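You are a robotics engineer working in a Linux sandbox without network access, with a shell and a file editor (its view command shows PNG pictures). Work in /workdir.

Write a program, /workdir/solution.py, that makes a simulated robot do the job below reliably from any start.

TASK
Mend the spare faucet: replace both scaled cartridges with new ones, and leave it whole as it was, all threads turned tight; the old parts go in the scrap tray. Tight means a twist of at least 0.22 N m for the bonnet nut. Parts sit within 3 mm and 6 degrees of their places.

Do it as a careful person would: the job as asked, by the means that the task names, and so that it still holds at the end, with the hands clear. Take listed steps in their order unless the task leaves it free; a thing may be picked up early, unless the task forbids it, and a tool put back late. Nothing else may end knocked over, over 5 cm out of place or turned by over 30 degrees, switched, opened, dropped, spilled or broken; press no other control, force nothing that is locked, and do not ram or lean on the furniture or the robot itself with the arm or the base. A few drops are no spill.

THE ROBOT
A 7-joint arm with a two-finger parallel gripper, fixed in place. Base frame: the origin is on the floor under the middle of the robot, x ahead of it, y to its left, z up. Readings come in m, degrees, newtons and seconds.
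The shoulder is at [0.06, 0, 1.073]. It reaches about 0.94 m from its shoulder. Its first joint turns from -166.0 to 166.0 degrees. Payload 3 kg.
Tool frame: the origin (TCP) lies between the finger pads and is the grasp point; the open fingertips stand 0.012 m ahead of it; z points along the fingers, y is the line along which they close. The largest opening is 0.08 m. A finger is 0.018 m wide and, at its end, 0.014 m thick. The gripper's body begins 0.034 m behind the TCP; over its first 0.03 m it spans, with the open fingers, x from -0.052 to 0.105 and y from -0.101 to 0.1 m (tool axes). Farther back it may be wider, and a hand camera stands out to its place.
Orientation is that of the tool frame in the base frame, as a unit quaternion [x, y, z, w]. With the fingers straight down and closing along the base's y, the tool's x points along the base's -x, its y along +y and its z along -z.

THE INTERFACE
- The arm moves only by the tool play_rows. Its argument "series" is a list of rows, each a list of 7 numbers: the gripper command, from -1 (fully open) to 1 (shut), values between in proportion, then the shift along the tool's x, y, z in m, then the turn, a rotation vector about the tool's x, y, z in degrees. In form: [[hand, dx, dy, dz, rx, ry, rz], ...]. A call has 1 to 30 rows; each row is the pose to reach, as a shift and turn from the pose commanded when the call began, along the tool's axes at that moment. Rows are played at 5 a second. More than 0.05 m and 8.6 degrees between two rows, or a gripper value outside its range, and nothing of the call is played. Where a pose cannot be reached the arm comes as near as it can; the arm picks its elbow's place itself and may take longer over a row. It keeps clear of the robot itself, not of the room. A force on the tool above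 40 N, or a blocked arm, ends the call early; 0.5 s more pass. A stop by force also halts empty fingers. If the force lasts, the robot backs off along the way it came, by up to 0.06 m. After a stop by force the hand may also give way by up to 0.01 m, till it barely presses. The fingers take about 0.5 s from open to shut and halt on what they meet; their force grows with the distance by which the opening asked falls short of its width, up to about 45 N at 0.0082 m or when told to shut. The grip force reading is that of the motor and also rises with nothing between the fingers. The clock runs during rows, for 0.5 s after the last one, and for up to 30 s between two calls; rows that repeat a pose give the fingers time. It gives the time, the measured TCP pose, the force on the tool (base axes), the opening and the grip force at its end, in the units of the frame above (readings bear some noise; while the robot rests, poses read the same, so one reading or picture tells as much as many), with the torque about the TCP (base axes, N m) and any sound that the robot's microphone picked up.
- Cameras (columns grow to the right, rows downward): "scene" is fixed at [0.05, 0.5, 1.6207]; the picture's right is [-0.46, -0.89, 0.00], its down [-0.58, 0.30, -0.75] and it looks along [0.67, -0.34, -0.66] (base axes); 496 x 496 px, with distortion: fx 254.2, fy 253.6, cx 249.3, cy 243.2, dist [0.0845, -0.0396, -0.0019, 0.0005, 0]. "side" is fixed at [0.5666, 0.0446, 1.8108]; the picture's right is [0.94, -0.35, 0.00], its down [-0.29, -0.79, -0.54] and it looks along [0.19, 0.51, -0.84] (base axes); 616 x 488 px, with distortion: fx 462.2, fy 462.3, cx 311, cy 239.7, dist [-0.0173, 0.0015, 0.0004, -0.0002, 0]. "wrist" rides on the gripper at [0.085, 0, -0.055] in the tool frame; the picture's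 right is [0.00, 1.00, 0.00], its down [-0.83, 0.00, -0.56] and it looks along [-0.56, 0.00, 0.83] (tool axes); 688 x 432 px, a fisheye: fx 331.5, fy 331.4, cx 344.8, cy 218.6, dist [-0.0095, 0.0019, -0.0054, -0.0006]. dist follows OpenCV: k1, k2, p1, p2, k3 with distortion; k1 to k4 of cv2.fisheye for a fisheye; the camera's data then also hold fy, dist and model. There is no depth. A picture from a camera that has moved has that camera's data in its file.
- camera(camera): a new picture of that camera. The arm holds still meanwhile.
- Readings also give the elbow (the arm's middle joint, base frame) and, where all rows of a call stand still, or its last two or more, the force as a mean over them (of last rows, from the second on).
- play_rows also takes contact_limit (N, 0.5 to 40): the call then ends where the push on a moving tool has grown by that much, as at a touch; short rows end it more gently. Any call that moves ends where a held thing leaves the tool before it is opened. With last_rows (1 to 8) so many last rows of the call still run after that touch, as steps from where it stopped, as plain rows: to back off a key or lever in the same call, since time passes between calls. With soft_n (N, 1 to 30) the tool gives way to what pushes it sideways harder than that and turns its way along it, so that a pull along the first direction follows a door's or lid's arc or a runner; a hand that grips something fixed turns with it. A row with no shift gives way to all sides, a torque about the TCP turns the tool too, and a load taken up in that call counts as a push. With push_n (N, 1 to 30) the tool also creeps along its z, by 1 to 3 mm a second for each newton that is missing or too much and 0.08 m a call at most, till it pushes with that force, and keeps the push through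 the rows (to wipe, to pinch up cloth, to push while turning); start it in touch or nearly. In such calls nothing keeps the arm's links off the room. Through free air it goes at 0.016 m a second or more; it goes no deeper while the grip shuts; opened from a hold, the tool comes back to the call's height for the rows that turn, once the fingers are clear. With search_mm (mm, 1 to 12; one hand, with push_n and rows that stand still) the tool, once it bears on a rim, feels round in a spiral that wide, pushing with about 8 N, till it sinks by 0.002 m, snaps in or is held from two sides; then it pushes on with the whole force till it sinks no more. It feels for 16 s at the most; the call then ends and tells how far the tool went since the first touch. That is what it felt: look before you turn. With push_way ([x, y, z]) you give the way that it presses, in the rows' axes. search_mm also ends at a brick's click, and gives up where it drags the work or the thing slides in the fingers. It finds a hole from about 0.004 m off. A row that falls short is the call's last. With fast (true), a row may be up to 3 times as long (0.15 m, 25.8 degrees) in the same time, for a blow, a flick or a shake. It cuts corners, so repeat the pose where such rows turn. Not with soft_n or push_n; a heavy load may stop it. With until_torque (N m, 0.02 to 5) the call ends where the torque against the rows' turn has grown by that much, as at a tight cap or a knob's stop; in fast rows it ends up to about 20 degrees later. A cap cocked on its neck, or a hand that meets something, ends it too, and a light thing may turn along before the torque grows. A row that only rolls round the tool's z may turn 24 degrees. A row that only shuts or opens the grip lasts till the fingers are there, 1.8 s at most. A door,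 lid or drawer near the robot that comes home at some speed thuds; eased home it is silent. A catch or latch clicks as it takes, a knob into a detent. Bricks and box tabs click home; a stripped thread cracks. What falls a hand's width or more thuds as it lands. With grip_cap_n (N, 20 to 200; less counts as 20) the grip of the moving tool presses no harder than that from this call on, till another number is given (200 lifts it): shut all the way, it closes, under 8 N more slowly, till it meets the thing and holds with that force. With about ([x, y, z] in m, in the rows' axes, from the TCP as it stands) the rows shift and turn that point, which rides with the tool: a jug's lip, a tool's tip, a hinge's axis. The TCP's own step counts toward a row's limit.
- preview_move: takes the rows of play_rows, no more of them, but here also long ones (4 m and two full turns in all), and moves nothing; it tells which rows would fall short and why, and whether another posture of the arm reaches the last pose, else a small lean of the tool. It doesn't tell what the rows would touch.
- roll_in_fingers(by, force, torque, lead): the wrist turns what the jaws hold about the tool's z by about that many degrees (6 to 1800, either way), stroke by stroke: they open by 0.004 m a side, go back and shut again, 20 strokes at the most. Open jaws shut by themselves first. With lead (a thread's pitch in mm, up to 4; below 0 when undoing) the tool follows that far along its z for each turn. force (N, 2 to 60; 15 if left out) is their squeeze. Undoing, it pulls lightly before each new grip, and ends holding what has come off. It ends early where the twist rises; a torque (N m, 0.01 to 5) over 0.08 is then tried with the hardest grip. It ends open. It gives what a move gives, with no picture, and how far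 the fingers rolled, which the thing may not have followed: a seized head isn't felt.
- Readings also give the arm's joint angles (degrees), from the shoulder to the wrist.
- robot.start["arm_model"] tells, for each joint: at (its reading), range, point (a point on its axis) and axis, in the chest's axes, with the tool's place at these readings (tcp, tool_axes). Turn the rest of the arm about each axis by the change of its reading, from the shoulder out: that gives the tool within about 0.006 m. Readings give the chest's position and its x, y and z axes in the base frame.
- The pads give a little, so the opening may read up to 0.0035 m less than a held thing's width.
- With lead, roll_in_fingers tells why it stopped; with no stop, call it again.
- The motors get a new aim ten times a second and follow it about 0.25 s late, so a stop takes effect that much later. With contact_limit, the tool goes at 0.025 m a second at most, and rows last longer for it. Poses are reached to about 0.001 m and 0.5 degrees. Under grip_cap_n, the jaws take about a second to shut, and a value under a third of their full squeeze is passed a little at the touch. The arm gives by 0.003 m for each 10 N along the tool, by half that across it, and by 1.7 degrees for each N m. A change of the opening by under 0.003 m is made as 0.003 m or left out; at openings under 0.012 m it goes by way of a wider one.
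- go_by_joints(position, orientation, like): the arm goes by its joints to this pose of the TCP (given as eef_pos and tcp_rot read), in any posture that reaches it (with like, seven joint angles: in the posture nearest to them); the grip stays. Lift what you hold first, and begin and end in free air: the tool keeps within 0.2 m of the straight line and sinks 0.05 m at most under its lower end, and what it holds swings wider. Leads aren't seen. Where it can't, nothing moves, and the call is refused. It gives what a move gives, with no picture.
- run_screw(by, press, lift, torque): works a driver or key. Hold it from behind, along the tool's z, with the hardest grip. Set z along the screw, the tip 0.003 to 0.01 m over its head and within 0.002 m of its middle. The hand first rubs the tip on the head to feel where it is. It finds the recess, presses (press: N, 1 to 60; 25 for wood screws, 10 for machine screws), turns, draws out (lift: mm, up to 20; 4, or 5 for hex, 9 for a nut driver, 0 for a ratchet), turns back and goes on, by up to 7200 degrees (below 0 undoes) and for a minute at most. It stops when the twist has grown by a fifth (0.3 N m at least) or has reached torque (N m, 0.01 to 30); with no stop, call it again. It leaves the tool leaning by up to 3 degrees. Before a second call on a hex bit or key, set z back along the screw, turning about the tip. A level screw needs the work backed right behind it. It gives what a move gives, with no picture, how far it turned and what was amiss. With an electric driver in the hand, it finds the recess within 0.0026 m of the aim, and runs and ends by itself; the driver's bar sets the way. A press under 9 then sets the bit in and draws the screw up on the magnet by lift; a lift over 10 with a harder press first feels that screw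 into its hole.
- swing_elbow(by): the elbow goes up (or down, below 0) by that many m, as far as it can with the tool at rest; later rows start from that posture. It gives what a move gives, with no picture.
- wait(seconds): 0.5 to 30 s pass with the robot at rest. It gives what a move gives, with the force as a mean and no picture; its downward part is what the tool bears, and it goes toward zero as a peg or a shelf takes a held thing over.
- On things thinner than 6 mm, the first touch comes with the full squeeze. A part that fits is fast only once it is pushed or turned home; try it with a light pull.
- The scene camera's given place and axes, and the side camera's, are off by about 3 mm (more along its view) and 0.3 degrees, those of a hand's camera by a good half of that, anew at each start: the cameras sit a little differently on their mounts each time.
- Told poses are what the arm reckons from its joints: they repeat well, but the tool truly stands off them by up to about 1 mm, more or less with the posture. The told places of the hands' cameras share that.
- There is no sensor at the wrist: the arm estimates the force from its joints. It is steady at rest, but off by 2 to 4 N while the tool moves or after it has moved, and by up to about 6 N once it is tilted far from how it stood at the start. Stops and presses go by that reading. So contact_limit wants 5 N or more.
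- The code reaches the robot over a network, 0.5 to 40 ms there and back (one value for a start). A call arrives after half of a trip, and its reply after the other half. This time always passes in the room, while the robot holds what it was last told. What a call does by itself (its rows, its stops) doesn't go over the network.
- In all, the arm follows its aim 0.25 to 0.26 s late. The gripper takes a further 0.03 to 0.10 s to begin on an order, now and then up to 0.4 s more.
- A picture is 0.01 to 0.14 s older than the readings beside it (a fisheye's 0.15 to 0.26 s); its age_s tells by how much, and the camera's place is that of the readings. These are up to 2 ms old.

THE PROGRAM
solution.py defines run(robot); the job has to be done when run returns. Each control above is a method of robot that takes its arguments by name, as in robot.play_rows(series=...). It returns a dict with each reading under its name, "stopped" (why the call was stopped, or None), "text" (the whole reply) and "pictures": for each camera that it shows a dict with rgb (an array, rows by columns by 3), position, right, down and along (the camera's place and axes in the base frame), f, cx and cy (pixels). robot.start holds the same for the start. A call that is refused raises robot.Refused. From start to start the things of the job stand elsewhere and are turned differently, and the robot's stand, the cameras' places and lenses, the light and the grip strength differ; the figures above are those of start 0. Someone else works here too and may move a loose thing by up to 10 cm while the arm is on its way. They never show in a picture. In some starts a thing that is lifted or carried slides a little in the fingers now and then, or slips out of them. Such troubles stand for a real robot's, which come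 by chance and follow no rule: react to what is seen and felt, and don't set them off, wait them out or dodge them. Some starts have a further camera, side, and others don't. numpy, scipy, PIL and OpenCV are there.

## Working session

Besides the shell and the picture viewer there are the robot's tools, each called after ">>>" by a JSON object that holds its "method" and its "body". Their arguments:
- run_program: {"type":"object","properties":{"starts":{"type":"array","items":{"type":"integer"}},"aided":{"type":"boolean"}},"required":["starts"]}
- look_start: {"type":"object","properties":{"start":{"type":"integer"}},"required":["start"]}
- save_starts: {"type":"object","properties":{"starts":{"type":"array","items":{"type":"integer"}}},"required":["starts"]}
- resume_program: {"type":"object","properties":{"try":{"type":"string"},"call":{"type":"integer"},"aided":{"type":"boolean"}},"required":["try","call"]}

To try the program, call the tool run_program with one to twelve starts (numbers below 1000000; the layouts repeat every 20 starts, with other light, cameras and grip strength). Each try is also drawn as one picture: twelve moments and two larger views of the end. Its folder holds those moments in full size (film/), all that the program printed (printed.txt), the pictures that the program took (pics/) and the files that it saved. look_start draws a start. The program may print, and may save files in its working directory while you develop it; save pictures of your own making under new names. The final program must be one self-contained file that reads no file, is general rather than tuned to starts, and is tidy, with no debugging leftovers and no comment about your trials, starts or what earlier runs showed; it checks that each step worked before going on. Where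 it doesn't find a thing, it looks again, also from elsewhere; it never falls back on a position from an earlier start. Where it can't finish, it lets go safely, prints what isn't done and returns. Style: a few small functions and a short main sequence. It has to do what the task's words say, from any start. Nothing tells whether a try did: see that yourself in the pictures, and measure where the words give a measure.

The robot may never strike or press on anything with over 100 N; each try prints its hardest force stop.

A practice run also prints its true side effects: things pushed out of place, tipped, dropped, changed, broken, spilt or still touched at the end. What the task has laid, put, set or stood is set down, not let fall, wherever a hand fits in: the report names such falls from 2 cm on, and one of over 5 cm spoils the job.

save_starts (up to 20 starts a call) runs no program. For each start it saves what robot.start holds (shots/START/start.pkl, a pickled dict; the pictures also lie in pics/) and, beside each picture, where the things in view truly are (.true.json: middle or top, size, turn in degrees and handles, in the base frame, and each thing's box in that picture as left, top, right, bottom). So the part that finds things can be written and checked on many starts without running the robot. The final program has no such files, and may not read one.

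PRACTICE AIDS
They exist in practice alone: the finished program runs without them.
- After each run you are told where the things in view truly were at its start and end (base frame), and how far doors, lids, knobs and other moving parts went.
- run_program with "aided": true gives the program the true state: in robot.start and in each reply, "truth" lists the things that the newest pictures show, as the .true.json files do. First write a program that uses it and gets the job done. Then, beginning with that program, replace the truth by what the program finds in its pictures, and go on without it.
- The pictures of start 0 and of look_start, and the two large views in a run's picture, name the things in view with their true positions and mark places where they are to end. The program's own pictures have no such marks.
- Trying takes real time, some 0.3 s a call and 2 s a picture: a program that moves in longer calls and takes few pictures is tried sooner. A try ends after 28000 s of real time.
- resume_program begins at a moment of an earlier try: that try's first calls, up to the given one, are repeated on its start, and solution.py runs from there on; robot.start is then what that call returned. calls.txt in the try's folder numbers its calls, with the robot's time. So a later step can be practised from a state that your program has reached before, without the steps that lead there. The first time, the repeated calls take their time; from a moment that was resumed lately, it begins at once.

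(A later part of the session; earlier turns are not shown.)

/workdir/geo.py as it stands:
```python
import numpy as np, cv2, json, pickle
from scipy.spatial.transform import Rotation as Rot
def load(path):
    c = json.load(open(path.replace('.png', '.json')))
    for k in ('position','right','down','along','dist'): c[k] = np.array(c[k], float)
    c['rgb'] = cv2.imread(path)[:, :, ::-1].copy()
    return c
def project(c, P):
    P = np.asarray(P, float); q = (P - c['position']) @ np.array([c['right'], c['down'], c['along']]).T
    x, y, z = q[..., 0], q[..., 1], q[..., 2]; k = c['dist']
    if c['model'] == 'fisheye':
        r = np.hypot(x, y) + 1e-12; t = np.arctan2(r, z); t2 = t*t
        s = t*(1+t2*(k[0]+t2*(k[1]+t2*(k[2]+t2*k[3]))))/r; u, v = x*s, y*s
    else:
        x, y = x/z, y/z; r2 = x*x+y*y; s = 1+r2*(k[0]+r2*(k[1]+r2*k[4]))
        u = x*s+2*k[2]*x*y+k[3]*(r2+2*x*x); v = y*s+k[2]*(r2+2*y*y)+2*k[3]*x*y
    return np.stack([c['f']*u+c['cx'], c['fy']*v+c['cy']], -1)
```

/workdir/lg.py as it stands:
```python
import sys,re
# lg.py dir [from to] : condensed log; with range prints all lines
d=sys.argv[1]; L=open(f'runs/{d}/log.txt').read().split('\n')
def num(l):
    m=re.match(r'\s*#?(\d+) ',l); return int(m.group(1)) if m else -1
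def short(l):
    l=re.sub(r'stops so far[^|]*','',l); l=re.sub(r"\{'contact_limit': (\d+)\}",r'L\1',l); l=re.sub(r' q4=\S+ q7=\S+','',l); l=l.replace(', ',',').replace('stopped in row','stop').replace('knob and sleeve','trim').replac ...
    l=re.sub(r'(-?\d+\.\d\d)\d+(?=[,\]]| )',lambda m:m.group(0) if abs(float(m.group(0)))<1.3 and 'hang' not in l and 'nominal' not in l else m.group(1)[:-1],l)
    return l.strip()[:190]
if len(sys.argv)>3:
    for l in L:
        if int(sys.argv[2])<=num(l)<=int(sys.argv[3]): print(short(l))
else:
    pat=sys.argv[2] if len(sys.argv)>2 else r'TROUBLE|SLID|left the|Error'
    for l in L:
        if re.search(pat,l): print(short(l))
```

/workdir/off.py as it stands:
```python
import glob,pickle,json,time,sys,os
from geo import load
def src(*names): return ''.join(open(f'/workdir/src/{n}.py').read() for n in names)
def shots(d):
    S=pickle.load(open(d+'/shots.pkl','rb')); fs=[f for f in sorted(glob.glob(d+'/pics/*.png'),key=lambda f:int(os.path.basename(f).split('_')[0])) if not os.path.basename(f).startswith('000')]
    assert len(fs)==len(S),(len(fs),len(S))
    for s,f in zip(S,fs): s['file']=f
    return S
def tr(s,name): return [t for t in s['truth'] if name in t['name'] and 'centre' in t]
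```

>>> {"method": "run_program", "body": {"starts": [200,201,203,204,205,206,207,208,209,210,211,212], "aided": true}}

```text
start 200: the program ran to its end; ended at 691 s after 364 calls; force stops 0; side effects: none; picture: runs/034_start200/film.png
truly, at the start (base frame, m): spare faucet middle [0.606, 0.457, 0.919], turned -86.0 degrees; brass cartridge middle [0.648, 0.632, 0.9], turned -70.0 degrees; trim sleeve middle [0.63, 0.534, 0.928], turned -86.0 degrees; brass cartridge middle [0.701, 0.651, 0.9], turned -70.0 degrees; trim sleeve middle [0.641, 0.385, 0.928], turned -86.0 degrees; hot knob middle [0.63, 0.534, 0.968], turned -86.0 degrees; cold knob middle [0.641, 0.385, 0.968], turned -86.0 degrees; scrap tray top [0.636, 0.237, 0.864], turned -103.0 degrees; scrap tray middle [0.636, 0.237, 0.872], turned -103.0 degrees
truly, at the end (base frame, m): spare faucet middle [0.606, 0.457, 0.919], turned -85.0 degrees; brass cartridge middle [0.629, 0.534, 0.94], turned -107.0 degrees; trim sleeve middle [0.63, 0.535, 0.928], turned -86.0 degrees; brass cartridge middle [0.701, 0.651, 0.9], turned -70.0 degrees; trim sleeve middle [0.529, 0.358, 0.882], turned -85.0 degrees; hot knob middle [0.629, 0.534, 0.968], turned -86.0 degrees; bonnet nut middle [0.512, 0.572, 0.873], turned -58.0 degrees; cold knob middle [0.529, 0.357, 0.921], turned -85.0 degrees; scaled cartridge middle [0.631, 0.235, 0.898], turned -83.0 degrees; scaled cartridge middle [0.661, 0.219, 0.898], turned -28.0 degrees; scrap tray top [0.636, 0.237, 0.864], turned -103.0 degrees; scrap tray middle [0.636, 0.237, 0.872], turned -103.0 degrees; salt crock middle [0.818, 0.235, 0.898], turned -90.0 degrees
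truly, parts that move: tablet press lever turns from 0 (shut) to 95 (open) degrees: 95 at the start, 95 to 95 on the way, 95 at the end; top right bench drawer slides from 0 (shut) to 359 (open) mm: 0 at the start, 0 to 0 on the way, 0 at the end; saturday morning lid turns from 0 (shut) to 110 (open) degrees: -0 at the start, -0 to -0 on the way, -0 at the end; mirror dimmer turns from 0 (shut) to 120 (open) degrees: 0 at the start, 0 to 0 on the way, 0 at the end; friday morning lid turns from 0 (shut) to 110 (open) degrees: -0 at the start, -0 to -0 on the way, -0 at the end
TROUBLE grasp new cartridge the hand has no room at the new cartridge
cpu 109

start 201: the program ran to its end; ended at 909 s after 466 calls; force stops 0; side effects: none; picture: runs/034_start201/film.png
truly, at the start (base frame, m): spare faucet middle [0.539, 0.362, 0.919], turned -99.0 degrees; brass cartridge middle [0.587, 0.596, 0.894], turned -35.0 degrees; trim sleeve middle [0.58, 0.432, 0.928], turned -99.0 degrees; brass cartridge middle [0.461, 0.533, 0.894], turned 79.0 degrees; trim sleeve middle [0.557, 0.283, 0.928], turned -99.0 degrees; hot knob middle [0.58, 0.432, 0.968], turned -99.0 degrees; cold knob middle [0.557, 0.283, 0.968], turned -99.0 degrees; scrap tray top [0.52, 0.154, 0.864], turned -88.0 degrees
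truly, at the end (base frame, m): spare faucet middle [0.541, 0.362, 0.919], turned -98.0 degrees; brass cartridge middle [0.56, 0.283, 0.94], turned -33.0 degrees; trim sleeve middle [0.582, 0.432, 0.928], turned -95.0 degrees; brass cartridge middle [0.582, 0.432, 0.94], turned 80.0 degrees; trim sleeve middle [0.561, 0.284, 0.928], turned -101.0 degrees; hot knob middle [0.582, 0.432, 0.968], turned -95.0 degrees; cold knob middle [0.56, 0.284, 0.968], turned -102.0 degrees; scaled cartridge middle [0.518, 0.152, 0.898], turned -36.0 degrees; scaled cartridge middle [0.555, 0.152, 0.898], turned -136.0 degrees; scrap tray top [0.52, 0.154, 0.864], turned -88.0 degrees; scrap tray middle [0.52, 0.154, 0.872], turned -88.0 degrees; glass blending bowl middle [0.762, 0.272, 0.885], turned -90.0 degrees; salt crock middle [0.768, 0.135, 0.898], turned -90.0 degrees; vitamin tablet middle [0.726, 0.474, 0.867], turned -90.0 degrees; tablet press lever middle [0.893, 0.38, 1.017], turned to 95.0 degrees (shut 0.0, open 95.0); tablet press middle [0.8, 0.38, 0.886], turned -90.0 degrees
truly, parts that move: tablet press lever turns from 0 (shut) to 95 (open) degrees: 95 at the start, 95 to 95 on the way, 95 at the end; saturday morning lid turns from 0 (shut) to 110 (open) degrees: -0 at the start, -0 to -0 on the way, -0 at the end; friday morning lid turns from 0 (shut) to 110 (open) degrees: -0 at the start, -0 to -0 on the way, -0 at the end; thursday morning lid turns from 0 (shut) to 110 (open) degrees: -0 at the start, -0 to -0 on the way, -0 at the end; top right bench drawer slides from 0 (shut) to 359 (open) mm: 0 at the start, 0 to 0 on the way, 0 at the end; wednesday morning lid turns from 0 (shut) to 110 (open) degrees: -0 at the start, -0 to -0 on the way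, -0 at the end; tuesday morning lid turns from 0 (shut) to 110 (open) degrees: -0 at the start, -0 to -0 on the way, -0 at the end
done
cpu 130

start 203: the program ran to its end; ended at 704 s after 382 calls; force stops 0; side effects: none; picture: runs/034_start203/film.png
truly, at the start (base frame, m): spare faucet middle [0.478, 0.494, 0.919], turned -93.0 degrees; brass cartridge middle [0.408, 0.665, 0.894], turned -14.0 degrees; trim sleeve middle [0.512, 0.568, 0.928], turned -93.0 degrees; brass cartridge middle [0.624, 0.601, 0.894], turned -172.0 degrees; trim sleeve middle [0.504, 0.418, 0.928], turned -93.0 degrees; hot knob middle [0.512, 0.568, 0.968], turned -93.0 degrees; cold knob middle [0.504, 0.418, 0.968], turned -93.0 degrees; scrap tray top [0.467, 0.284, 0.864], turned -93.0 degrees; scrap tray middle [0.467, 0.284, 0.872], turned -93.0 degrees
truly, at the end (base frame, m): spare faucet middle [0.478, 0.495, 0.919], turned -93.0 degrees; brass cartridge middle [0.504, 0.419, 0.94], turned -14.0 degrees; trim sleeve middle [0.513, 0.568, 0.928], turned -93.0 degrees; brass cartridge middle [0.512, 0.568, 0.94], turned -169.0 degrees; trim sleeve middle [0.627, 0.428, 0.882], turned -166.0 degrees; hot knob middle [0.512, 0.568, 0.968], turned -93.0 degrees; bonnet nut middle [0.631, 0.338, 0.873], turned -25.0 degrees; cold knob middle [0.626, 0.426, 0.921], turned -167.0 degrees; scaled cartridge middle [0.466, 0.281, 0.898], turned -48.0 degrees; scaled cartridge middle [0.503, 0.273, 0.898], turned -139.0 degrees; scrap tray top [0.467, 0.284, 0.864], turned -93.0 degrees; scrap tray middle [0.467, 0.284, 0.872], turned -93.0 degrees
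truly, parts that move: tablet press lever turns from 0 (shut) to 95 (open) degrees: 95 at the start, 95 to 95 on the way, 95 at the end; saturday morning lid turns from 0 (shut) to 110 (open) degrees: -0 at the start, -0 to -0 on the way, -0 at the end; friday morning lid turns from 0 (shut) to 110 (open) degrees: -0 at the start, -0 to -0 on the way, -0 at the end; top right bench drawer slides from 0 (shut) to 359 (open) mm: 0 at the start, 0 to 0 on the way, 0 at the end; thursday morning lid turns from 0 (shut) to 110 (open) degrees: -0 at the start, -0 to -0 on the way, -0 at the end
TROUBLE grasp bonnet nut the bonnet nut is not where it was
cpu 110

start 204: the program ran to its end; ended at 968 s after 530 calls; force stops 0; side effects: none; picture: runs/034_start204/film.png
truly, at the start (base frame, m): spare faucet middle [0.448, 0.453, 0.919], turned -86.0 degrees; brass cartridge middle [0.597, 0.581, 0.894], turned 54.0 degrees; trim sleeve middle [0.472, 0.53, 0.928], turned -86.0 degrees; brass cartridge middle [0.591, 0.5, 0.894], turned -52.0 degrees; trim sleeve middle [0.484, 0.381, 0.928], turned -86.0 degrees; hot knob middle [0.472, 0.53, 0.968], turned -86.0 degrees; cold knob middle [0.484, 0.381, 0.968], turned -86.0 degrees; scrap tray top [0.528, 0.232, 0.864], turned -85.0 degrees; scrap tray middle [0.528, 0.232, 0.872], turned -85.0 degrees
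truly, at the end (base frame, m): spare faucet middle [0.449, 0.453, 0.919], turned -86.0 degrees; brass cartridge middle [0.484, 0.381, 0.94], turned 53.0 degrees; trim sleeve middle [0.473, 0.532, 0.928], turned -82.0 degrees; brass cartridge middle [0.473, 0.531, 0.94], turned -55.0 degrees; trim sleeve middle [0.485, 0.382, 0.928], turned -85.0 degrees; hot knob middle [0.473, 0.53, 0.968], turned -83.0 degrees; cold knob middle [0.484, 0.381, 0.968], turned -86.0 degrees; scaled cartridge middle [0.517, 0.228, 0.898], turned -42.0 degrees; scaled cartridge middle [0.562, 0.227, 0.898], turned -148.0 degrees; scrap tray top [0.528, 0.232, 0.864], turned -85.0 degrees; scrap tray middle [0.528, 0.232, 0.872], turned -85.0 degrees; glass blending bowl middle [0.712, 0.372, 0.885], turned -90.0 degrees; salt crock middle [0.718, 0.235, 0.898], turned -90.0 degrees; vitamin tablet middle [0.676, 0.574, 0.867], turned -90.0 degrees; cartridge holder middle [0.555, 0.645, 0.871], turned -90.0 degrees; tablet press middle [0.75, 0.48, 0.886], turned -90.0 degrees
truly, parts that move: saturday morning lid turns from 0 (shut) to 110 (open) degrees: -0 at the start, -0 to -0 on the way, -0 at the end; top right bench drawer slides from 0 (shut) to 359 (open) mm: 0 at the start, 0 to 0 on the way, 0 at the end; friday morning lid turns from 0 (shut) to 110 (open) degrees: -0 at the start, -0 to -0 on the way, -0 at the end
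done
cpu 131

start 205: the program ran to its end; ended at 369 s after 189 calls; force stops 0; side effects: none; picture: runs/034_start205/film.png
truly, at the start (base frame, m): spare faucet middle [0.489, 0.4, 0.919], turned -93.0 degrees; brass cartridge middle [0.455, 0.56, 0.894], turned -65.0 degrees; trim sleeve middle [0.522, 0.474, 0.928], turned -93.0 degrees; brass cartridge middle [0.445, 0.624, 0.894], turned 36.0 degrees; trim sleeve middle [0.515, 0.324, 0.928], turned -93.0 degrees; hot knob middle [0.522, 0.474, 0.968], turned -93.0 degrees; cold knob middle [0.515, 0.324, 0.968], turned -93.0 degrees; scrap tray top [0.477, 0.185, 0.864], turned -102.0 degrees
truly, at the end (base frame, m): spare faucet middle [0.488, 0.401, 0.919], turned -92.0 degrees; brass cartridge middle [0.522, 0.475, 0.94], turned -67.0 degrees; trim sleeve middle [0.631, 0.315, 0.882], turned 43.0 degrees; brass cartridge middle [0.445, 0.624, 0.894], turned 36.0 degrees; trim sleeve middle [0.515, 0.324, 0.928], turned -92.0 degrees; bonnet nut middle [0.445, 0.465, 0.878], turned -97.0 degrees; hot knob middle [0.63, 0.317, 0.921], turned 43.0 degrees; cold knob middle [0.515, 0.324, 0.968], turned -92.0 degrees; scaled cartridge middle [0.48, 0.184, 0.898], turned -90.0 degrees; scrap tray top [0.477, 0.185, 0.864], turned -102.0 degrees; scrap tray middle [0.477, 0.185, 0.872], turned -102.0 degrees
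truly, parts that move: tablet press lever turns from 0 (shut) to 95 (open) degrees: 95 at the start, 95 to 95 on the way, 95 at the end; saturday morning lid turns from 0 (shut) to 110 (open) degrees: -0 at the start, -0 to -0 on the way, -0 at the end; friday morning lid turns from 0 (shut) to 110 (open) degrees: -0 at the start, -0 to -0 on the way, -0 at the end; thursday morning lid turns from 0 (shut) to 110 (open) degrees: -0 at the start, -0 to -0 on the way, -0 at the end; top right bench drawer slides from 0 (shut) to 359 (open) mm: 0 at the start, 0 to 0 on the way, 0 at the end
TROUBLE offer bonnet nut the part slipped out of the fingers
cpu 91

start 206: the program ran to its end; ended at 836 s after 452 calls; force stops 0; side effects: none; picture: runs/034_start206/film.png
truly, at the start (base frame, m): spare faucet middle [0.535, 0.47, 0.919], turned -80.0 degrees; brass cartridge middle [0.667, 0.36, 0.894], turned 94.0 degrees; trim sleeve middle [0.551, 0.549, 0.928], turned -80.0 degrees; brass cartridge middle [0.607, 0.659, 0.9], turned -95.0 degrees; trim sleeve middle [0.576, 0.401, 0.928], turned -80.0 degrees; hot knob middle [0.551, 0.549, 0.968], turned -80.0 degrees; cold knob middle [0.576, 0.401, 0.968], turned -80.0 degrees; scrap tray top [0.555, 0.244, 0.864], turned -93.0 degrees
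truly, at the end (base frame, m): spare faucet middle [0.535, 0.471, 0.919], turned -81.0 degrees; brass cartridge middle [0.577, 0.402, 0.94], turned 91.0 degrees; trim sleeve middle [0.553, 0.55, 0.928], turned -81.0 degrees; brass cartridge middle [0.552, 0.55, 0.94], turned -53.0 degrees; trim sleeve middle [0.577, 0.403, 0.928], turned -80.0 degrees; hot knob middle [0.552, 0.55, 0.968], turned -80.0 degrees; cold knob middle [0.577, 0.402, 0.968], turned -79.0 degrees; scaled cartridge middle [0.549, 0.242, 0.898], turned -78.0 degrees; scaled cartridge middle [0.593, 0.234, 0.898], turned -83.0 degrees; scrap tray top [0.555, 0.244, 0.864], turned -93.0 degrees; scrap tray middle [0.555, 0.244, 0.872], turned -93.0 degrees; glass blending bowl middle [0.762, 0.372, 0.885], turned -90.0 degrees; vitamin tablet middle [0.726, 0.574, 0.867], turned -90.0 degrees; tablet press lever middle [0.893, 0.48, 1.017], turned to 95.0 degrees (shut 0.0, open 95.0); salt crock middle [0.768, 0.235, 0.898], turned -90.0 degrees; tablet press middle [0.8, 0.48, 0.886], turned -90.0 degrees
truly, parts that move: tablet press lever turns from 0 (shut) to 95 (open) degrees: 95 at the start, 95 to 95 on the way, 95 at the end; saturday morning lid turns from 0 (shut) to 110 (open) degrees: -0 at the start, -0 to -0 on the way, -0 at the end; friday morning lid turns from 0 (shut) to 110 (open) degrees: -0 at the start, -0 to -0 on the way, -0 at the end; top right bench drawer slides from 0 (shut) to 359 (open) mm: 0 at the start, 0 to 0 on the way, 0 at the end; thursday morning lid turns from 0 (shut) to 110 (open) degrees: -0 at the start, -0 to -0 on the way, -0 at the end
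done
cpu 111

start 207: the program ran to its end; ended at 691 s after 376 calls; force stops 0; side effects: none; picture: runs/034_start207/film.png
truly, at the start (base frame, m): spare faucet middle [0.557, 0.305, 0.919], turned -96.0 degrees; brass cartridge middle [0.502, 0.469, 0.894], turned 90.0 degrees; trim sleeve middle [0.594, 0.377, 0.928], turned -96.0 degrees; brass cartridge middle [0.705, 0.179, 0.894], turned -73.0 degrees; trim sleeve middle [0.579, 0.227, 0.928], turned -96.0 degrees; hot knob middle [0.594, 0.377, 0.968], turned -96.0 degrees; cold knob middle [0.579, 0.227, 0.968], turned -96.0 degrees; scrap tray top [0.626, 0.087, 0.864], turned -86.0 degrees
truly, at the end (base frame, m): spare faucet middle [0.558, 0.305, 0.919], turned -96.0 degrees; brass cartridge middle [0.596, 0.376, 0.94], turned 88.0 degrees; trim sleeve middle [0.597, 0.377, 0.928], turned -97.0 degrees; brass cartridge middle [0.581, 0.228, 0.944], turned -72.0 degrees; trim sleeve middle [0.509, 0.137, 0.882], turned -126.0 degrees; hot knob middle [0.596, 0.376, 0.968], turned -96.0 degrees; bonnet nut middle [0.697, 0.249, 0.873], turned -96.0 degrees; cold knob middle [0.509, 0.136, 0.921], turned -126.0 degrees; scaled cartridge middle [0.622, 0.084, 0.898], turned -57.0 degrees; scaled cartridge middle [0.667, 0.084, 0.898], turned -158.0 degrees; scrap tray top [0.626, 0.087, 0.864], turned -86.0 degrees; scrap tray middle [0.626, 0.087, 0.872], turned -86.0 degrees
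truly, parts that move: saturday morning lid turns from 0 (shut) to 110 (open) degrees: -0 at the start, -0 to -0 on the way, -0 at the end; friday morning lid turns from 0 (shut) to 110 (open) degrees: -0 at the start, -0 to -0 on the way, -0 at the end; thursday morning lid turns from 0 (shut) to 110 (open) degrees: -0 at the start, -0 to -0 on the way, -0 at the end; top right bench drawer slides from 0 (shut) to 359 (open) mm: 0 at the start, 0 to 0 on the way, 0 at the end
TROUBLE push the new cartridge does not go home
cpu 118

start 208: the program ran to its end; ended at 789 s after 447 calls; force stops 0; side effects: none; picture: runs/034_start208/film.png
truly, at the start (base frame, m): spare faucet middle [0.498, 0.506, 0.919], turned -107.0 degrees; brass cartridge middle [0.469, 0.694, 0.894], turned 10.0 degrees; trim sleeve middle [0.549, 0.569, 0.928], turned -107.0 degrees; brass cartridge middle [0.421, 0.735, 0.894], turned -73.0 degrees; trim sleeve middle [0.504, 0.426, 0.928], turned -107.0 degrees; hot knob middle [0.549, 0.569, 0.968], turned -107.0 degrees; cold knob middle [0.504, 0.426, 0.968], turned -107.0 degrees; scrap tray top [0.529, 0.273, 0.864], turned -93.0 degrees; scrap tray middle [0.529, 0.273, 0.872], turned -93.0 degrees
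truly, at the end (base frame, m): spare faucet middle [0.499, 0.506, 0.919], turned -107.0 degrees; brass cartridge middle [0.55, 0.569, 0.94], turned 6.0 degrees; trim sleeve middle [0.551, 0.568, 0.928], turned -105.0 degrees; brass cartridge middle [0.506, 0.426, 0.94], turned -75.0 degrees; trim sleeve middle [0.412, 0.349, 0.882], turned -154.0 degrees; hot knob middle [0.55, 0.569, 0.968], turned -108.0 degrees; bonnet nut middle [0.639, 0.364, 0.873], turned -8.0 degrees; cold knob middle [0.412, 0.349, 0.921], turned -153.0 degrees; scaled cartridge middle [0.525, 0.267, 0.898], turned -62.0 degrees; scaled cartridge middle [0.487, 0.273, 0.898], turned -158.0 degrees; scrap tray top [0.529, 0.273, 0.864], turned -93.0 degrees; scrap tray middle [0.529, 0.273, 0.872], turned -93.0 degrees
truly, parts that move: tablet press lever turns from 0 (shut) to 95 (open) degrees: 95 at the start, 95 to 95 on the way, 95 at the end; saturday morning lid turns from 0 (shut) to 110 (open) degrees: -0 at the start, -0 to -0 on the way, -0 at the end; top right bench drawer slides from 0 (shut) to 359 (open) mm: 0 at the start, 0 to 0 on the way, 0 at the end; friday morning lid turns from 0 (shut) to 110 (open) degrees: -0 at the start, -0 to -0 on the way, -0 at the end; thursday morning lid turns from 0 (shut) to 110 (open) degrees: -0 at the start, -0 to -0 on the way, -0 at the end; wednesday morning lid turns from 0 (shut) to 110 (open) degrees: -0 at the start, -0 to -0 on the way, -0 at the end
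TROUBLE grasp bonnet nut the bonnet nut is not where it was
cpu 118

start 209: the program ran to its end; ended at 316 s after 174 calls; force stops 0; side effects: none; picture: runs/034_start209/film.png
truly, at the start (base frame, m): spare faucet middle [0.518, 0.367, 0.919], turned -86.0 degrees; brass cartridge middle [0.546, 0.557, 0.9], turned -66.0 degrees; trim sleeve middle [0.543, 0.443, 0.928], turned -86.0 degrees; brass cartridge middle [0.441, 0.585, 0.894], turned 159.0 degrees; trim sleeve middle [0.553, 0.294, 0.928], turned -86.0 degrees; hot knob middle [0.543, 0.443, 0.968], turned -86.0 degrees; cold knob middle [0.553, 0.294, 0.968], turned -86.0 degrees; scrap tray top [0.51, 0.157, 0.864], turned -82.0 degrees; scrap tray middle [0.51, 0.157, 0.872], turned -82.0 degrees
truly, at the end (base frame, m): spare faucet middle [0.518, 0.367, 0.919], turned -86.0 degrees; brass cartridge middle [0.509, 0.511, 0.869], turned 64.0 degrees; trim sleeve middle [0.42, 0.439, 0.882], turned -161.0 degrees; brass cartridge middle [0.441, 0.585, 0.894], turned 159.0 degrees; trim sleeve middle [0.553, 0.294, 0.928], turned -86.0 degrees; bonnet nut middle [0.427, 0.519, 0.873], turned -68.0 degrees; hot knob middle [0.419, 0.439, 0.921], turned -161.0 degrees; cold knob middle [0.553, 0.294, 0.968], turned -86.0 degrees; scaled cartridge middle [0.518, 0.153, 0.898], turned -84.0 degrees; scrap tray top [0.51, 0.157, 0.864], turned -82.0 degrees; scrap tray middle [0.51, 0.157, 0.872], turned -82.0 degrees; salt crock middle [0.718, 0.135, 0.898], turned -90.0 degrees
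truly, parts that move: tablet press lever turns from 0 (shut) to 95 (open) degrees: 95 at the start, 95 to 95 on the way, 95 at the end; saturday morning lid turns from 0 (shut) to 110 (open) degrees: -0 at the start, -0 to -0 on the way, -0 at the end; friday morning lid turns from 0 (shut) to 110 (open) degrees: -0 at the start, -0 to -0 on the way, -0 at the end; thursday morning lid turns from 0 (shut) to 110 (open) degrees: -0 at the start, -0 to -0 on the way, -0 at the end; top right bench drawer slides from 0 (shut) to 359 (open) mm: 0 at the start, 0 to 0 on the way, 0 at the end; mirror dimmer turns from 0 (shut) to 120 (open) degrees: 0 at the start, 0 to 0 on the way, 0 at the end
TROUBLE push the fingers felt nothing where a part should be
cpu 84

start 210: the program ran to its end; ended at 1005 s after 589 calls; force stops 0; side effects: none; picture: runs/034_start210/film.png
truly, at the start (base frame, m): spare faucet middle [0.563, 0.466, 0.919], turned -93.0 degrees; brass cartridge middle [0.705, 0.362, 0.894], turned -147.0 degrees; trim sleeve middle [0.597, 0.539, 0.928], turned -93.0 degrees; brass cartridge middle [0.683, 0.527, 0.894], turned -95.0 degrees; trim sleeve middle [0.589, 0.389, 0.928], turned -93.0 degrees; hot knob middle [0.598, 0.539, 0.968], turned -93.0 degrees; cold knob middle [0.589, 0.389, 0.968], turned -93.0 degrees; scrap tray top [0.651, 0.235, 0.864], turned -97.0 degrees
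truly, at the end (base frame, m): spare faucet middle [0.563, 0.465, 0.919], turned -93.0 degrees; brass cartridge middle [0.589, 0.389, 0.94], turned -149.0 degrees; trim sleeve middle [0.598, 0.54, 0.928], turned -92.0 degrees; brass cartridge middle [0.597, 0.539, 0.94], turned -97.0 degrees; trim sleeve middle [0.589, 0.39, 0.928], turned -93.0 degrees; hot knob middle [0.597, 0.539, 0.968], turned -91.0 degrees; cold knob middle [0.589, 0.389, 0.968], turned -93.0 degrees; scaled cartridge middle [0.652, 0.235, 0.898], turned -46.0 degrees; scaled cartridge middle [0.616, 0.235, 0.898], turned -171.0 degrees; scrap tray top [0.651, 0.235, 0.864], turned -97.0 degrees; scrap tray middle [0.651, 0.235, 0.872], turned -97.0 degrees; glass blending bowl middle [0.812, 0.372, 0.885], turned -90.0 degrees; salt crock middle [0.818, 0.235, 0.898], turned -90.0 degrees; vitamin tablet middle [0.776, 0.574, 0.867], turned -90.0 degrees; cartridge holder middle [0.655, 0.645, 0.871], turned -90.0 degrees; tablet press middle [0.85, 0.48, 0.886], turned -90.0 degrees
truly, parts that move: top right bench drawer slides from 0 (shut) to 359 (open) mm: 0 at the start, 0 to 0 on the way, 0 at the end; saturday morning lid turns from 0 (shut) to 110 (open) degrees: -0 at the start, -0 to -0 on the way, -0 at the end; friday morning lid turns from 0 (shut) to 110 (open) degrees: -0 at the start, -0 to -0 on the way, -0 at the end; thursday morning lid turns from 0 (shut) to 110 (open) degrees: -0 at the start, -0 to -0 on the way, -0 at the end
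done
cpu 120

start 211: the program ran to its end; ended at 270 s after 147 calls; force stops 0; side effects: none; picture: runs/034_start211/film.png
truly, at the start (base frame, m): spare faucet middle [0.593, 0.445, 0.919], turned -94.0 degrees; brass cartridge middle [0.53, 0.648, 0.894], turned -114.0 degrees; trim sleeve middle [0.628, 0.518, 0.928], turned -94.0 degrees; brass cartridge middle [0.694, 0.66, 0.9], turned -111.0 degrees; trim sleeve middle [0.618, 0.368, 0.928], turned -94.0 degrees; hot knob middle [0.628, 0.518, 0.968], turned -94.0 degrees; cold knob middle [0.618, 0.368, 0.968], turned -94.0 degrees; scrap tray top [0.574, 0.223, 0.864], turned -89.0 degrees
truly, at the end (base frame, m): spare faucet middle [0.594, 0.444, 0.919], turned -94.0 degrees; brass cartridge middle [0.53, 0.648, 0.894], turned -114.0 degrees; trim sleeve middle [0.525, 0.527, 0.882], turned 177.0 degrees; brass cartridge middle [0.694, 0.66, 0.9], turned -111.0 degrees; trim sleeve middle [0.618, 0.367, 0.928], turned -94.0 degrees; bonnet nut middle [0.735, 0.393, 0.873], turned 1.0 degrees; hot knob middle [0.525, 0.527, 0.921], turned 177.0 degrees; cold knob middle [0.618, 0.367, 0.968], turned -94.0 degrees; scaled cartridge middle [0.577, 0.205, 0.898], turned -94.0 degrees; scrap tray top [0.574, 0.223, 0.864], turned -89.0 degrees; scrap tray middle [0.574, 0.223, 0.872], turned -89.0 degrees
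truly, parts that move: tablet press lever turns from 0 (shut) to 95 (open) degrees: 95 at the start, 95 to 95 on the way, 95 at the end; top right bench drawer slides from 0 (shut) to 359 (open) mm: 0 at the start, 0 to 0 on the way, 0 at the end
TROUBLE grasp new cartridge the hand has no room at the new cartridge
cpu 73

start 212: the program ran to its end; ended at 645 s after 332 calls; force stops 0; side effects: fc worn cold is still touched; picture: runs/034_start212/film.png
truly, at the start (base frame, m): spare faucet middle [0.433, 0.504, 0.919], turned -84.0 degrees; brass cartridge middle [0.498, 0.692, 0.9], turned -96.0 degrees; trim sleeve middle [0.454, 0.582, 0.928], turned -84.0 degrees; brass cartridge middle [0.57, 0.381, 0.894], turned -172.0 degrees; trim sleeve middle [0.471, 0.433, 0.928], turned -84.0 degrees; hot knob middle [0.454, 0.582, 0.968], turned -84.0 degrees; cold knob middle [0.471, 0.433, 0.968], turned -84.0 degrees; scrap tray top [0.436, 0.29, 0.864], turned -98.0 degrees; scrap tray middle [0.436, 0.29, 0.872], turned -98.0 degrees
truly, at the end (base frame, m): spare faucet middle [0.433, 0.505, 0.919], turned -84.0 degrees; brass cartridge middle [0.454, 0.583, 0.94], turned -72.0 degrees; trim sleeve middle [0.455, 0.584, 0.928], turned -83.0 degrees; brass cartridge middle [0.57, 0.381, 0.894], turned -172.0 degrees; trim sleeve middle [0.368, 0.409, 0.882], turned -83.0 degrees; hot knob middle [0.454, 0.583, 0.968], turned -83.0 degrees; bonnet nut middle [0.571, 0.484, 0.873], turned 19.0 degrees; cold knob middle [0.368, 0.408, 0.921], turned -84.0 degrees; scaled cartridge middle [0.436, 0.289, 0.898], turned -68.0 degrees; scaled cartridge middle [0.434, 0.286, 0.984], turned -85.0 degrees; scrap tray top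 [0.436, 0.29, 0.864], turned -98.0 degrees; scrap tray middle [0.436, 0.29, 0.872], turned -98.0 degrees; salt crock middle [0.668, 0.285, 0.898], turned -90.0 degrees; glass blending bowl middle [0.662, 0.422, 0.885], turned -90.0 degrees; top right bench drawer middle [0.516, 0.496, 0.714], slid to 0.0 (shut 0.0, open 0.359); salt scoop middle [0.775, 0.373, 0.87], turned -90.0 degrees
truly, parts that move: saturday morning lid turns from 0 (shut) to 110 (open) degrees: -0 at the start, -0 to -0 on the way, -0 at the end; friday morning lid turns from 0 (shut) to 110 (open) degrees: -0 at the start, -0 to -0 on the way, -0 at the end; tablet press lever turns from 0 (shut) to 95 (open) degrees: 95 at the start, 95 to 95 on the way, 95 at the end; top right bench drawer slides from 0 (shut) to 359 (open) mm: 0 at the start, 0 to 0 on the way, 0 at the end
  ~~~~~^^^^^^^^^^^^^^^^^^^^^^^^^^^^^^^^^^^^^^^^^
    res = self.concatenate(tuple(objs), axis=axis)
ValueError: all the input arrays must have same number of dimensions, but the array at index 0 has 3 dimension(s) and the array at index 1 has 1 dimension(s)

cpu 108
```

```bash
cd /workdir && python3 lg.py 034_start205 164 170 | cut -c1-150; echo; python3 lg.py 034_start209 128 152 | cut -c1-140 | grep -v 'grasp new'; for d in runs/034*; do python3 lg.py $(basename $d) 'SLID' | sed "s/^/${d:14} /" | tr '\n' ' '; done
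```

```text
164 [339.9] grasp bonnet nut n=2 L12 p=[0.4123,0.5266,0.907] yaw=-134.1 lean=-0.3 F=[1.2,0.2,1.2] Mz=-0.04 w=0.0476 gf=0.0
165 [341.9] grasp bonnet nut n=5 L8 p=[0.4129,0.5265,0.8861] yaw=-134.1 lean=0.1 F=[0.6,0.6,1.4] Mz=-0.14 w=0.0476 gf=0.0
166 [343.4] grasp bonnet nut n=1  p=[0.413,0.5264,0.8862] yaw=-134.1 lean=0.1 F=[1.0,0.6,1.3] Mz=-0.14 w=0.035 gf=35.2
167 [344.6] lift bonnet nut n=2 L35 p=[0.4131,0.5262,0.8983] yaw=-134.1 lean=0.1 F=[1.2,0.1,-0.5] Mz=-0.22 w=0.035 gf=35.3
168 [345.7] lift bonnet nut n=3  p=[0.4123,0.5267,0.9185] yaw=-134.1 lean=0.1 F=[0.3,-0.2,0.1] Mz=-0.14 w=0.035 gf=35.2
#169 [346] nominal [-0.3,-0.0,26.0] ERR [0.1,-1.5,0.9] t0
#169 [346] hang bonnet nut [1.1,0.6,-0.9,0.5] 0.9 0.8774
#169 [346] hazard 0.0264
170 [350.4] offer bonnet nut n=22  p=[0.4778,0.4943,1.0017] yaw=154.5 lean=0.1 F=[0.5,0.6,0.0] Mz=-0.22 w=0.0 gf=25.2 stop 15: the held thing left the
#170 [350] TROUBLE the part slipped out of the fingers

128 [259.3] set scaled n=4  p=[0.5173,0.1525,0.9609] yaw=39.8 lean=0.0 F=[0.2,-0.1,-0.8] Mz=-0.05 w=0.0209 gf=0.1
#128 [259] grip new [83.8,0.0] 4
#128 [259] grip new [6.9,0.0] 3
#128 [259] grip new [6.9,0.0] 3
#128 [259] grip new [6.9,0.0] 3
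#128 [259] grip new [133.8,0.0] 4
#128 [259] grip new [83.8,0.0] 4
#128 [259] plan 0
#129 [264] grip new [83.8,0.0] 4
#132 [271] heights [0.312,0.27]
#132 [271] see new [0.5461,0.5615,0.8599] moved [1.0625,6.0,-8.25] match 0.3121 ERR [0.1,4.5,-5.9] t0
#132 [271] grip new [74.1,0.0] 3
#134 [273] heights [0.306,0.293]
#134 [273] see new [0.5466,0.5611,0.8599] moved [0.5625,-0.375,0.0] match 0.306 ERR [0.6,4.1,-5.9] t0
139 [279.4] lift new n=2 L35 p=[0.5469,0.5606,0.9284] yaw=74.2 lean=0.0 F=[1.2,-0.4,-0.5] Mz=-0.2 w=0.0104 gf=27.3
140 [280.6] lift new n=3  p=[0.5463,0.5611,0.9485] yaw=74.1 lean=-0.0 F=[-0.4,0.1,-1.5] Mz=-0.02 w=0.0104 gf=26.6
#141 [281] nominal [-0.0,0.0,56.6] ERR [1.6,4.1,-5.9] t1
#141 [281] hang new [4.0,0.25,-5.5,-0.5] 0.5 0.4449
#141 [281] grip new [74.1,0.0223] 4
142 [282.9] offer new n=6  p=[0.5422,0.4436,1.0151] yaw=74.1 lean=-0.1 F=[0.5,-0.9,-1.6] Mz=-0.02 w=0.0106 gf=27.2
#143 [283] nominal [-0.0,0.0,56.6] ERR [1.3,4.7,-5.3] t0
#143 [283] hang new [5.0,0.1,-6.5,0.25] 0.4 0.3847
#143 [283] see valve body [0.5428,0.4443,0.9059] moved [0.75,0.6875,0.0] match 0.5407
144 [284.4] offer new n=2 L12 p=[0.5425,0.4448,1.0028] yaw=74.1 lean=-0.1 F=[-1.2,-0.7,-0.1] Mz=0.03 w=0.0106 gf=26.9
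145 [285.3] offer new n=2 L12 p=[0.543,0.4438,1.0035] yaw=74.2 lean=0.4 F=[0.0,0.1,-0.3] Mz=0.03 w=0.0106 gf=27.0
146 [287.8] offer new n=6 L8 p=[0.5422,0.4445,0.9784] yaw=74.2 lean=-0.1 F=[-0.9,-0.3,0.3] Mz=0.16 w=0.0106 gf=27.0 stop 5: TOUCH
147 [289.2] offer new n=5 L8 p=[0.5428,0.4446,0.9783] yaw=74.2 lean=-0.1 F=[-0.4,0.1,0.6] Mz=0.02 w=0.0106 gf=27.1 stop 4: TOUCH
#147 [289] gap [0.0512,0.3689,15.7]
148 [292.8] push n=22 L22 p=[0.5436,0.4482,0.9756] yaw=74.3 lean=-0.6 F=[-0.5,-1.2,1.0] Mz=-0.04 w=0.0108 gf=27.5 stop 15: TOUCH
149 [293.8] push n=1  p=[0.5436,0.4482,0.9755] yaw=74.3 lean=-0.6 F=[0.0,-0.7,-0.3] Mz=-0.03 w=0.0209 gf=0.0
150 [294.9] push n=3  p=[0.5439,0.4489,1.0025] yaw=74.3 lean=-0.6 F=[-0.6,-0.4,-1.5] Mz=-0.08 w=0.0209 gf=0.1
151 [295.8] push n=1  p=[0.5439,0.4489,1.0024] yaw=74.3 lean=-0.6 F=[-0.5,-0.3,-1.4] Mz=-0.08 w=0.0 gf=21.2
152 [296.7] push n=2 L12 p=[0.5428,0.4437,0.9976] yaw=74.3 lean=-0.1 F=[-0.6,-0.6,0.6] Mz=-0.08 w=0.0 gf=21.6
200 #99 [202] SLID 200 #101 [211] SLID 200 #179 [344] SLID 200 #186 [356] SLID 200 #318 [629] SLID 201 #172 [340] SLID 201 #316 [623] SLID 201 #400 [771] SLID 203 #304 [583] SLID 204 #97 [208] SLID 204 #167 [333] SLID 204 #174 [344] SLID 204 #181 [354] SLID 204 #395 [710] SLID 204 #458 [824] SLID 204 #460 [828] SLID 205 #105 [226] SLID 206 #371 [689] SLID 207 #96 [211] SLID 207 #165 [330] SLID 207 #300 [580] SLID 207 #302 [588] SLID 208 #171 [332] SLID 208 #366 [652] SLID 209 #97 [205] SLID 210 #306 [597] SLID 210 #377 [713] SLID 211 #98 [203] SLID 212 #164 [318] SLID 212 #166 [322] SLID 212 #172 [332] SLID 212 #177 [340] SLID 212 #309 [600] SLID 212 #311 [611] SLID 
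```

```bash
cd /workdir && for d in runs/034*; do grep -B1 SLID $d/log.txt | grep hang | head -2 | cut -c4-110; done | head -12; cat > slides.py <<'E'
import pickle,glob,numpy as np,os,sys
from scipy.spatial.transform import Rotation as R
for d in sorted(sum([glob.glob(f'/workdir/runs/{p}*') for p in sys.argv[1:]],[])):
    S=pickle.load(open(d+'/shots.pkl','rb')); out=[]; n=0
    for s in S:
        w=s['tag'].split(' ')
        if w[0] in('lift','set','offer'):
            key={'new':'brass','hot':'sleeve','cold':'sleeve'}.get(w[1],w[1]); n+=w[0]=='lift'
            c=[t for t in s['truth'] if 'centre' in t and key in t['name']]
            if not c: continue
            t=min(c,key=lambda t:np.linalg.norm(np.array(t['centre'])-s['at']))
            rel=(np.array(t['centre'])-s['at'])*1000; dz=-rel[2]-dict(brass=23,scaled=23,sleeve=25.5,bonnet=12.5)[key]
            if abs(dz)>2.5 or np.hypot(*rel[:2])>3 or t['tilt']>3: out.append(f"{s['call']}{w[0][0]}-{key[:3]}:xy{np.hypot(*rel[:2]):.0f},z{dz:.0f},t{t['tilt']}")
    print(os.path.basename(d)[9:],n,'lifts',' '.join(out))
E
python3 slides.py 034; python3 moved.py 034 | grep -o -E "^[0-9a-z_]+|'[0-9]+:[^']*'" | grep -v scaled | tr '\n' ' ' | cut -c1-900
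```

```text
#99 [202] hang bonnet nut [0.3125, -0.25, -0.8125, 0.0] 0.9484 0.7413
#101 [211] hang bonnet nut [0.1875, -0.1875, -0.75, 0.125] 1.0927 0.865
#172 [340] hang bonnet nut [1.3125, 0.3125, 0.1875, 0.25] 0.8635 0.7197
#316 [623] hang bonnet nut [1.75, 0.1875, -2.125, 0.375] 0.9418 0.8007
#304 [583] hang bonnet nut [0.75, 0.125, -1.1875, 0.25] 1.0064 0.8644
#97 [208] hang bonnet nut [0.8125, 1.0, -0.6875, -0.25] 1.0797 0.7677
#167 [333] hang bonnet nut [1.4375, 0.3125, -1.875, 0.125] 1.0378 0.8161
#105 [226] hang bonnet nut [0.9375, 0.8125, -0.375, 0.625] 1.0002 0.7893
#371 [689] hang bonnet nut [1.8125, 0.4375, -2.1875, 0.875] 1.1505 0.9728
#96 [211] hang bonnet nut [1.0625, 0.4375, -0.5625, 0.25] 0.9644 0.8009
#165 [330] hang bonnet nut [1.0, 0.25, -2.3125, 0.0] 1.061 0.8708
#171 [332] hang bonnet nut [1.3125, 0.25, -2.0, 1.0] 0.9754 0.8326
200 9 lifts 186o-bon:xy2,z-1,t4
201 12 lifts 165o-bon:xy1,z3,t0 394o-bon:xy1,z-0,t4 400o-bon:xy1,z-0,t4
203 10 lifts 
204 12 lifts 
205 5 lifts 
206 12 lifts 
207 10 lifts 96s-bon:xy1,z3,t0
208 10 lifts 
209 4 lifts 141l-bra:xy4,z-7,t1 143o-bra:xy5,z-6,t0
210 12 lifts 48s-sle:xy3,z-0,t0
211 3 lifts 
212 9 lifts 
034_start200 '124:bonnet nut[0.511, 0.332, 0.873] d=0.032' 034_start201 034_start203 034_start204 034_start205 '171:bonnet nut[0.428, 0.47, 0.884] d=0.062' '175:bonnet nut[0.445, 0.465, 0.878] d=0.019' 034_start206 034_start207 034_start208 '428:bonnet nut[0.639, 0.364, 0.873] d=0.054' 034_start209 '156:brass cartridge[0.509, 0.511, 0.869] d=0.067' 034_start210 034_start212 
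```

```bash
cd /workdir && for r in 203 208; do python3 lg.py 034_start$r 'spot bonnet|see bonnet|TROUBLE' | tail -4 | cut -c1-150; done; python3 - <<'E'
import pickle,numpy as np
for r,c0 in(('203',290),('208',355)):
    S=pickle.load(open(f'/workdir/runs/034_start{r}/shots.pkl','rb'))
    print(r,[(s['call'],s['tag'][:9],[(t['centre'],t['yaw']) for t in s['truth'] if 'bonnet' in t['name']]) for s in S if c0<s['call']<c0+75])
E
```

```text
#261 [502] see bonnet nut [0.5038,0.4192,0.9181] moved [0.625,0.6875,0.0] match 0.6678 ERR [-0.2,1.2,0.6] t0
#304 [583] spot bonnet nut [0.63,0.34,0.8861,139.1,0.4454] room [2.0] spare 0.0212 apart 0.023
#363 [687] see bonnet nut [0.6234,0.3361,0.8601] moved [-6.5,-3.9,0.0] match 0.1006
#363 [687] TROUBLE the bonnet nut is not where it was
#328 [576] see bonnet nut [0.5056,0.4262,0.9175] moved [0.6875,0.1875,0.0] match 0.6564 ERR [0.6,0.2,-0.0] t0
#366 [652] spot bonnet nut [0.6225,0.415,0.8855,172.4,0.1524] room [4.0] spare 0.0197 apart 0.036
#428 [772] see bonnet nut [0.6186,0.4044,0.8595] moved [-3.9,-10.6,0.0] match 0.0934 ERR [-20.4,40.4,-0.0] t0
#428 [772] TROUBLE the bonnet nut is not where it was
203 [(304, 'lift bonn', [([0.504, 0.419, 1.002], -25.0)]), (306, 'set bonne', [([0.631, 0.339, 0.906], -25.0)]), (313, 'grasp sca', [([0.631, 0.338, 0.873], -25.0)]), (323, 'lift scal', [([0.631, 0.338, 0.873], -25.0)]), (325, 'tray', [([0.631, 0.338, 0.873], -25.0)]), (327, 'set scale', [([0.631, 0.338, 0.873], -25.0)]), (336, 'grasp new', []), (343, 'lift new ', []), (346, 'offer new', [([0.631, 0.338, 0.873], -25.0)]), (363, 'grasp bon', []), (364, 'after', [])]
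208 [(366, 'lift bonn', [([0.506, 0.425, 1.001], -54.0)]), (368, 'set bonne', [([0.623, 0.416, 0.906], -9.0)]), (376, 'grasp sca', [([0.625, 0.416, 0.873], -9.0)]), (388, 'lift scal', [([0.625, 0.416, 0.873], -9.0)]), (390, 'tray', []), (392, 'set scale', [([0.625, 0.416, 0.873], -9.0)]), (400, 'grasp new', []), (406, 'lift new ', []), (409, 'offer new', [([0.625, 0.416, 0.873], -9.0)]), (428, 'grasp bon', [([0.639, 0.364, 0.873], -8.0)]), (429, 'after', [([0.639, 0.364, 0.873], -8.0)])]
```

```bash
cd /workdir && python3 lg.py 034_start208 422 428 | cut -c1-120; python3 - <<'E'
from off import *
import numpy as np,cv2
f=lambda r,c:[s for s in shots(f'runs/034_start{r}') if s['call']==c][0]['file']
im=np.vstack([np.hstack([cv2.imread(f(203,363)),cv2.imread(f(208,428))]),np.hstack([cv2.imread(f(205,183)),cv2.imread([s for s in shots('runs/034_start212')][-1]['file'])])]); cv2.imwrite('v/a.png',cv2.resize(im,None,fx=.85,fy=.85))
E
```

```text
422 [758.2] push n=3 L6 p=[0.5044,0.4252,0.9859] yaw=43.8 lean=0.1 F=[-0.9,-0.1,2.3] Mz=0.09 w=0.0 gf=24.5 stop 2: TOUCH
423 [761.9] push n=22 L30 p=[0.5057,0.4258,0.9861] yaw=43.8 lean=-0.3 F=[1.0,0.4,2.4] Mz=0.01 w=0.0 gf=24.4 stop 16: TOU
424 [762.8] push n=2  p=[0.5035,0.4237,1.0016] yaw=43.8 lean=0.5 F=[-1.0,0.5,-0.9] Mz=-0.04 w=0.0 gf=24.4
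#424 [763] top new 0.0006
425 [763.9] grasp bonnet nut n=1  p=[0.5035,0.4237,1.0015] yaw=43.8 lean=0.5 F=[-1.0,0.5,-1.0] Mz=-0.03 w=0.048 gf=0.2
#425 [764] grip bonnet nut [172.6,0.0] 3
426 [769.4] grasp bonnet nut n=22  p=[0.5629,0.4199,0.9599] yaw=172.7 lean=0.1 F=[-0.8,0.3,0.5] Mz=-0.02 w=0.048 gf=0.0
427 [771.9] grasp bonnet nut n=10  p=[0.623,0.4149,0.9147] yaw=172.5 lean=0.3 F=[-0.4,-0.6,1.3] Mz=-0.24 w=0.048 gf=0.0
#428 [772] see bonnet nut [0.6186,0.4044,0.8595] moved [-3.9,-10.6,0.0] match 0.0934 ERR [-20.4,40.4,-0.0] t0
#428 [772] TROUBLE the bonnet nut is not where it was
```

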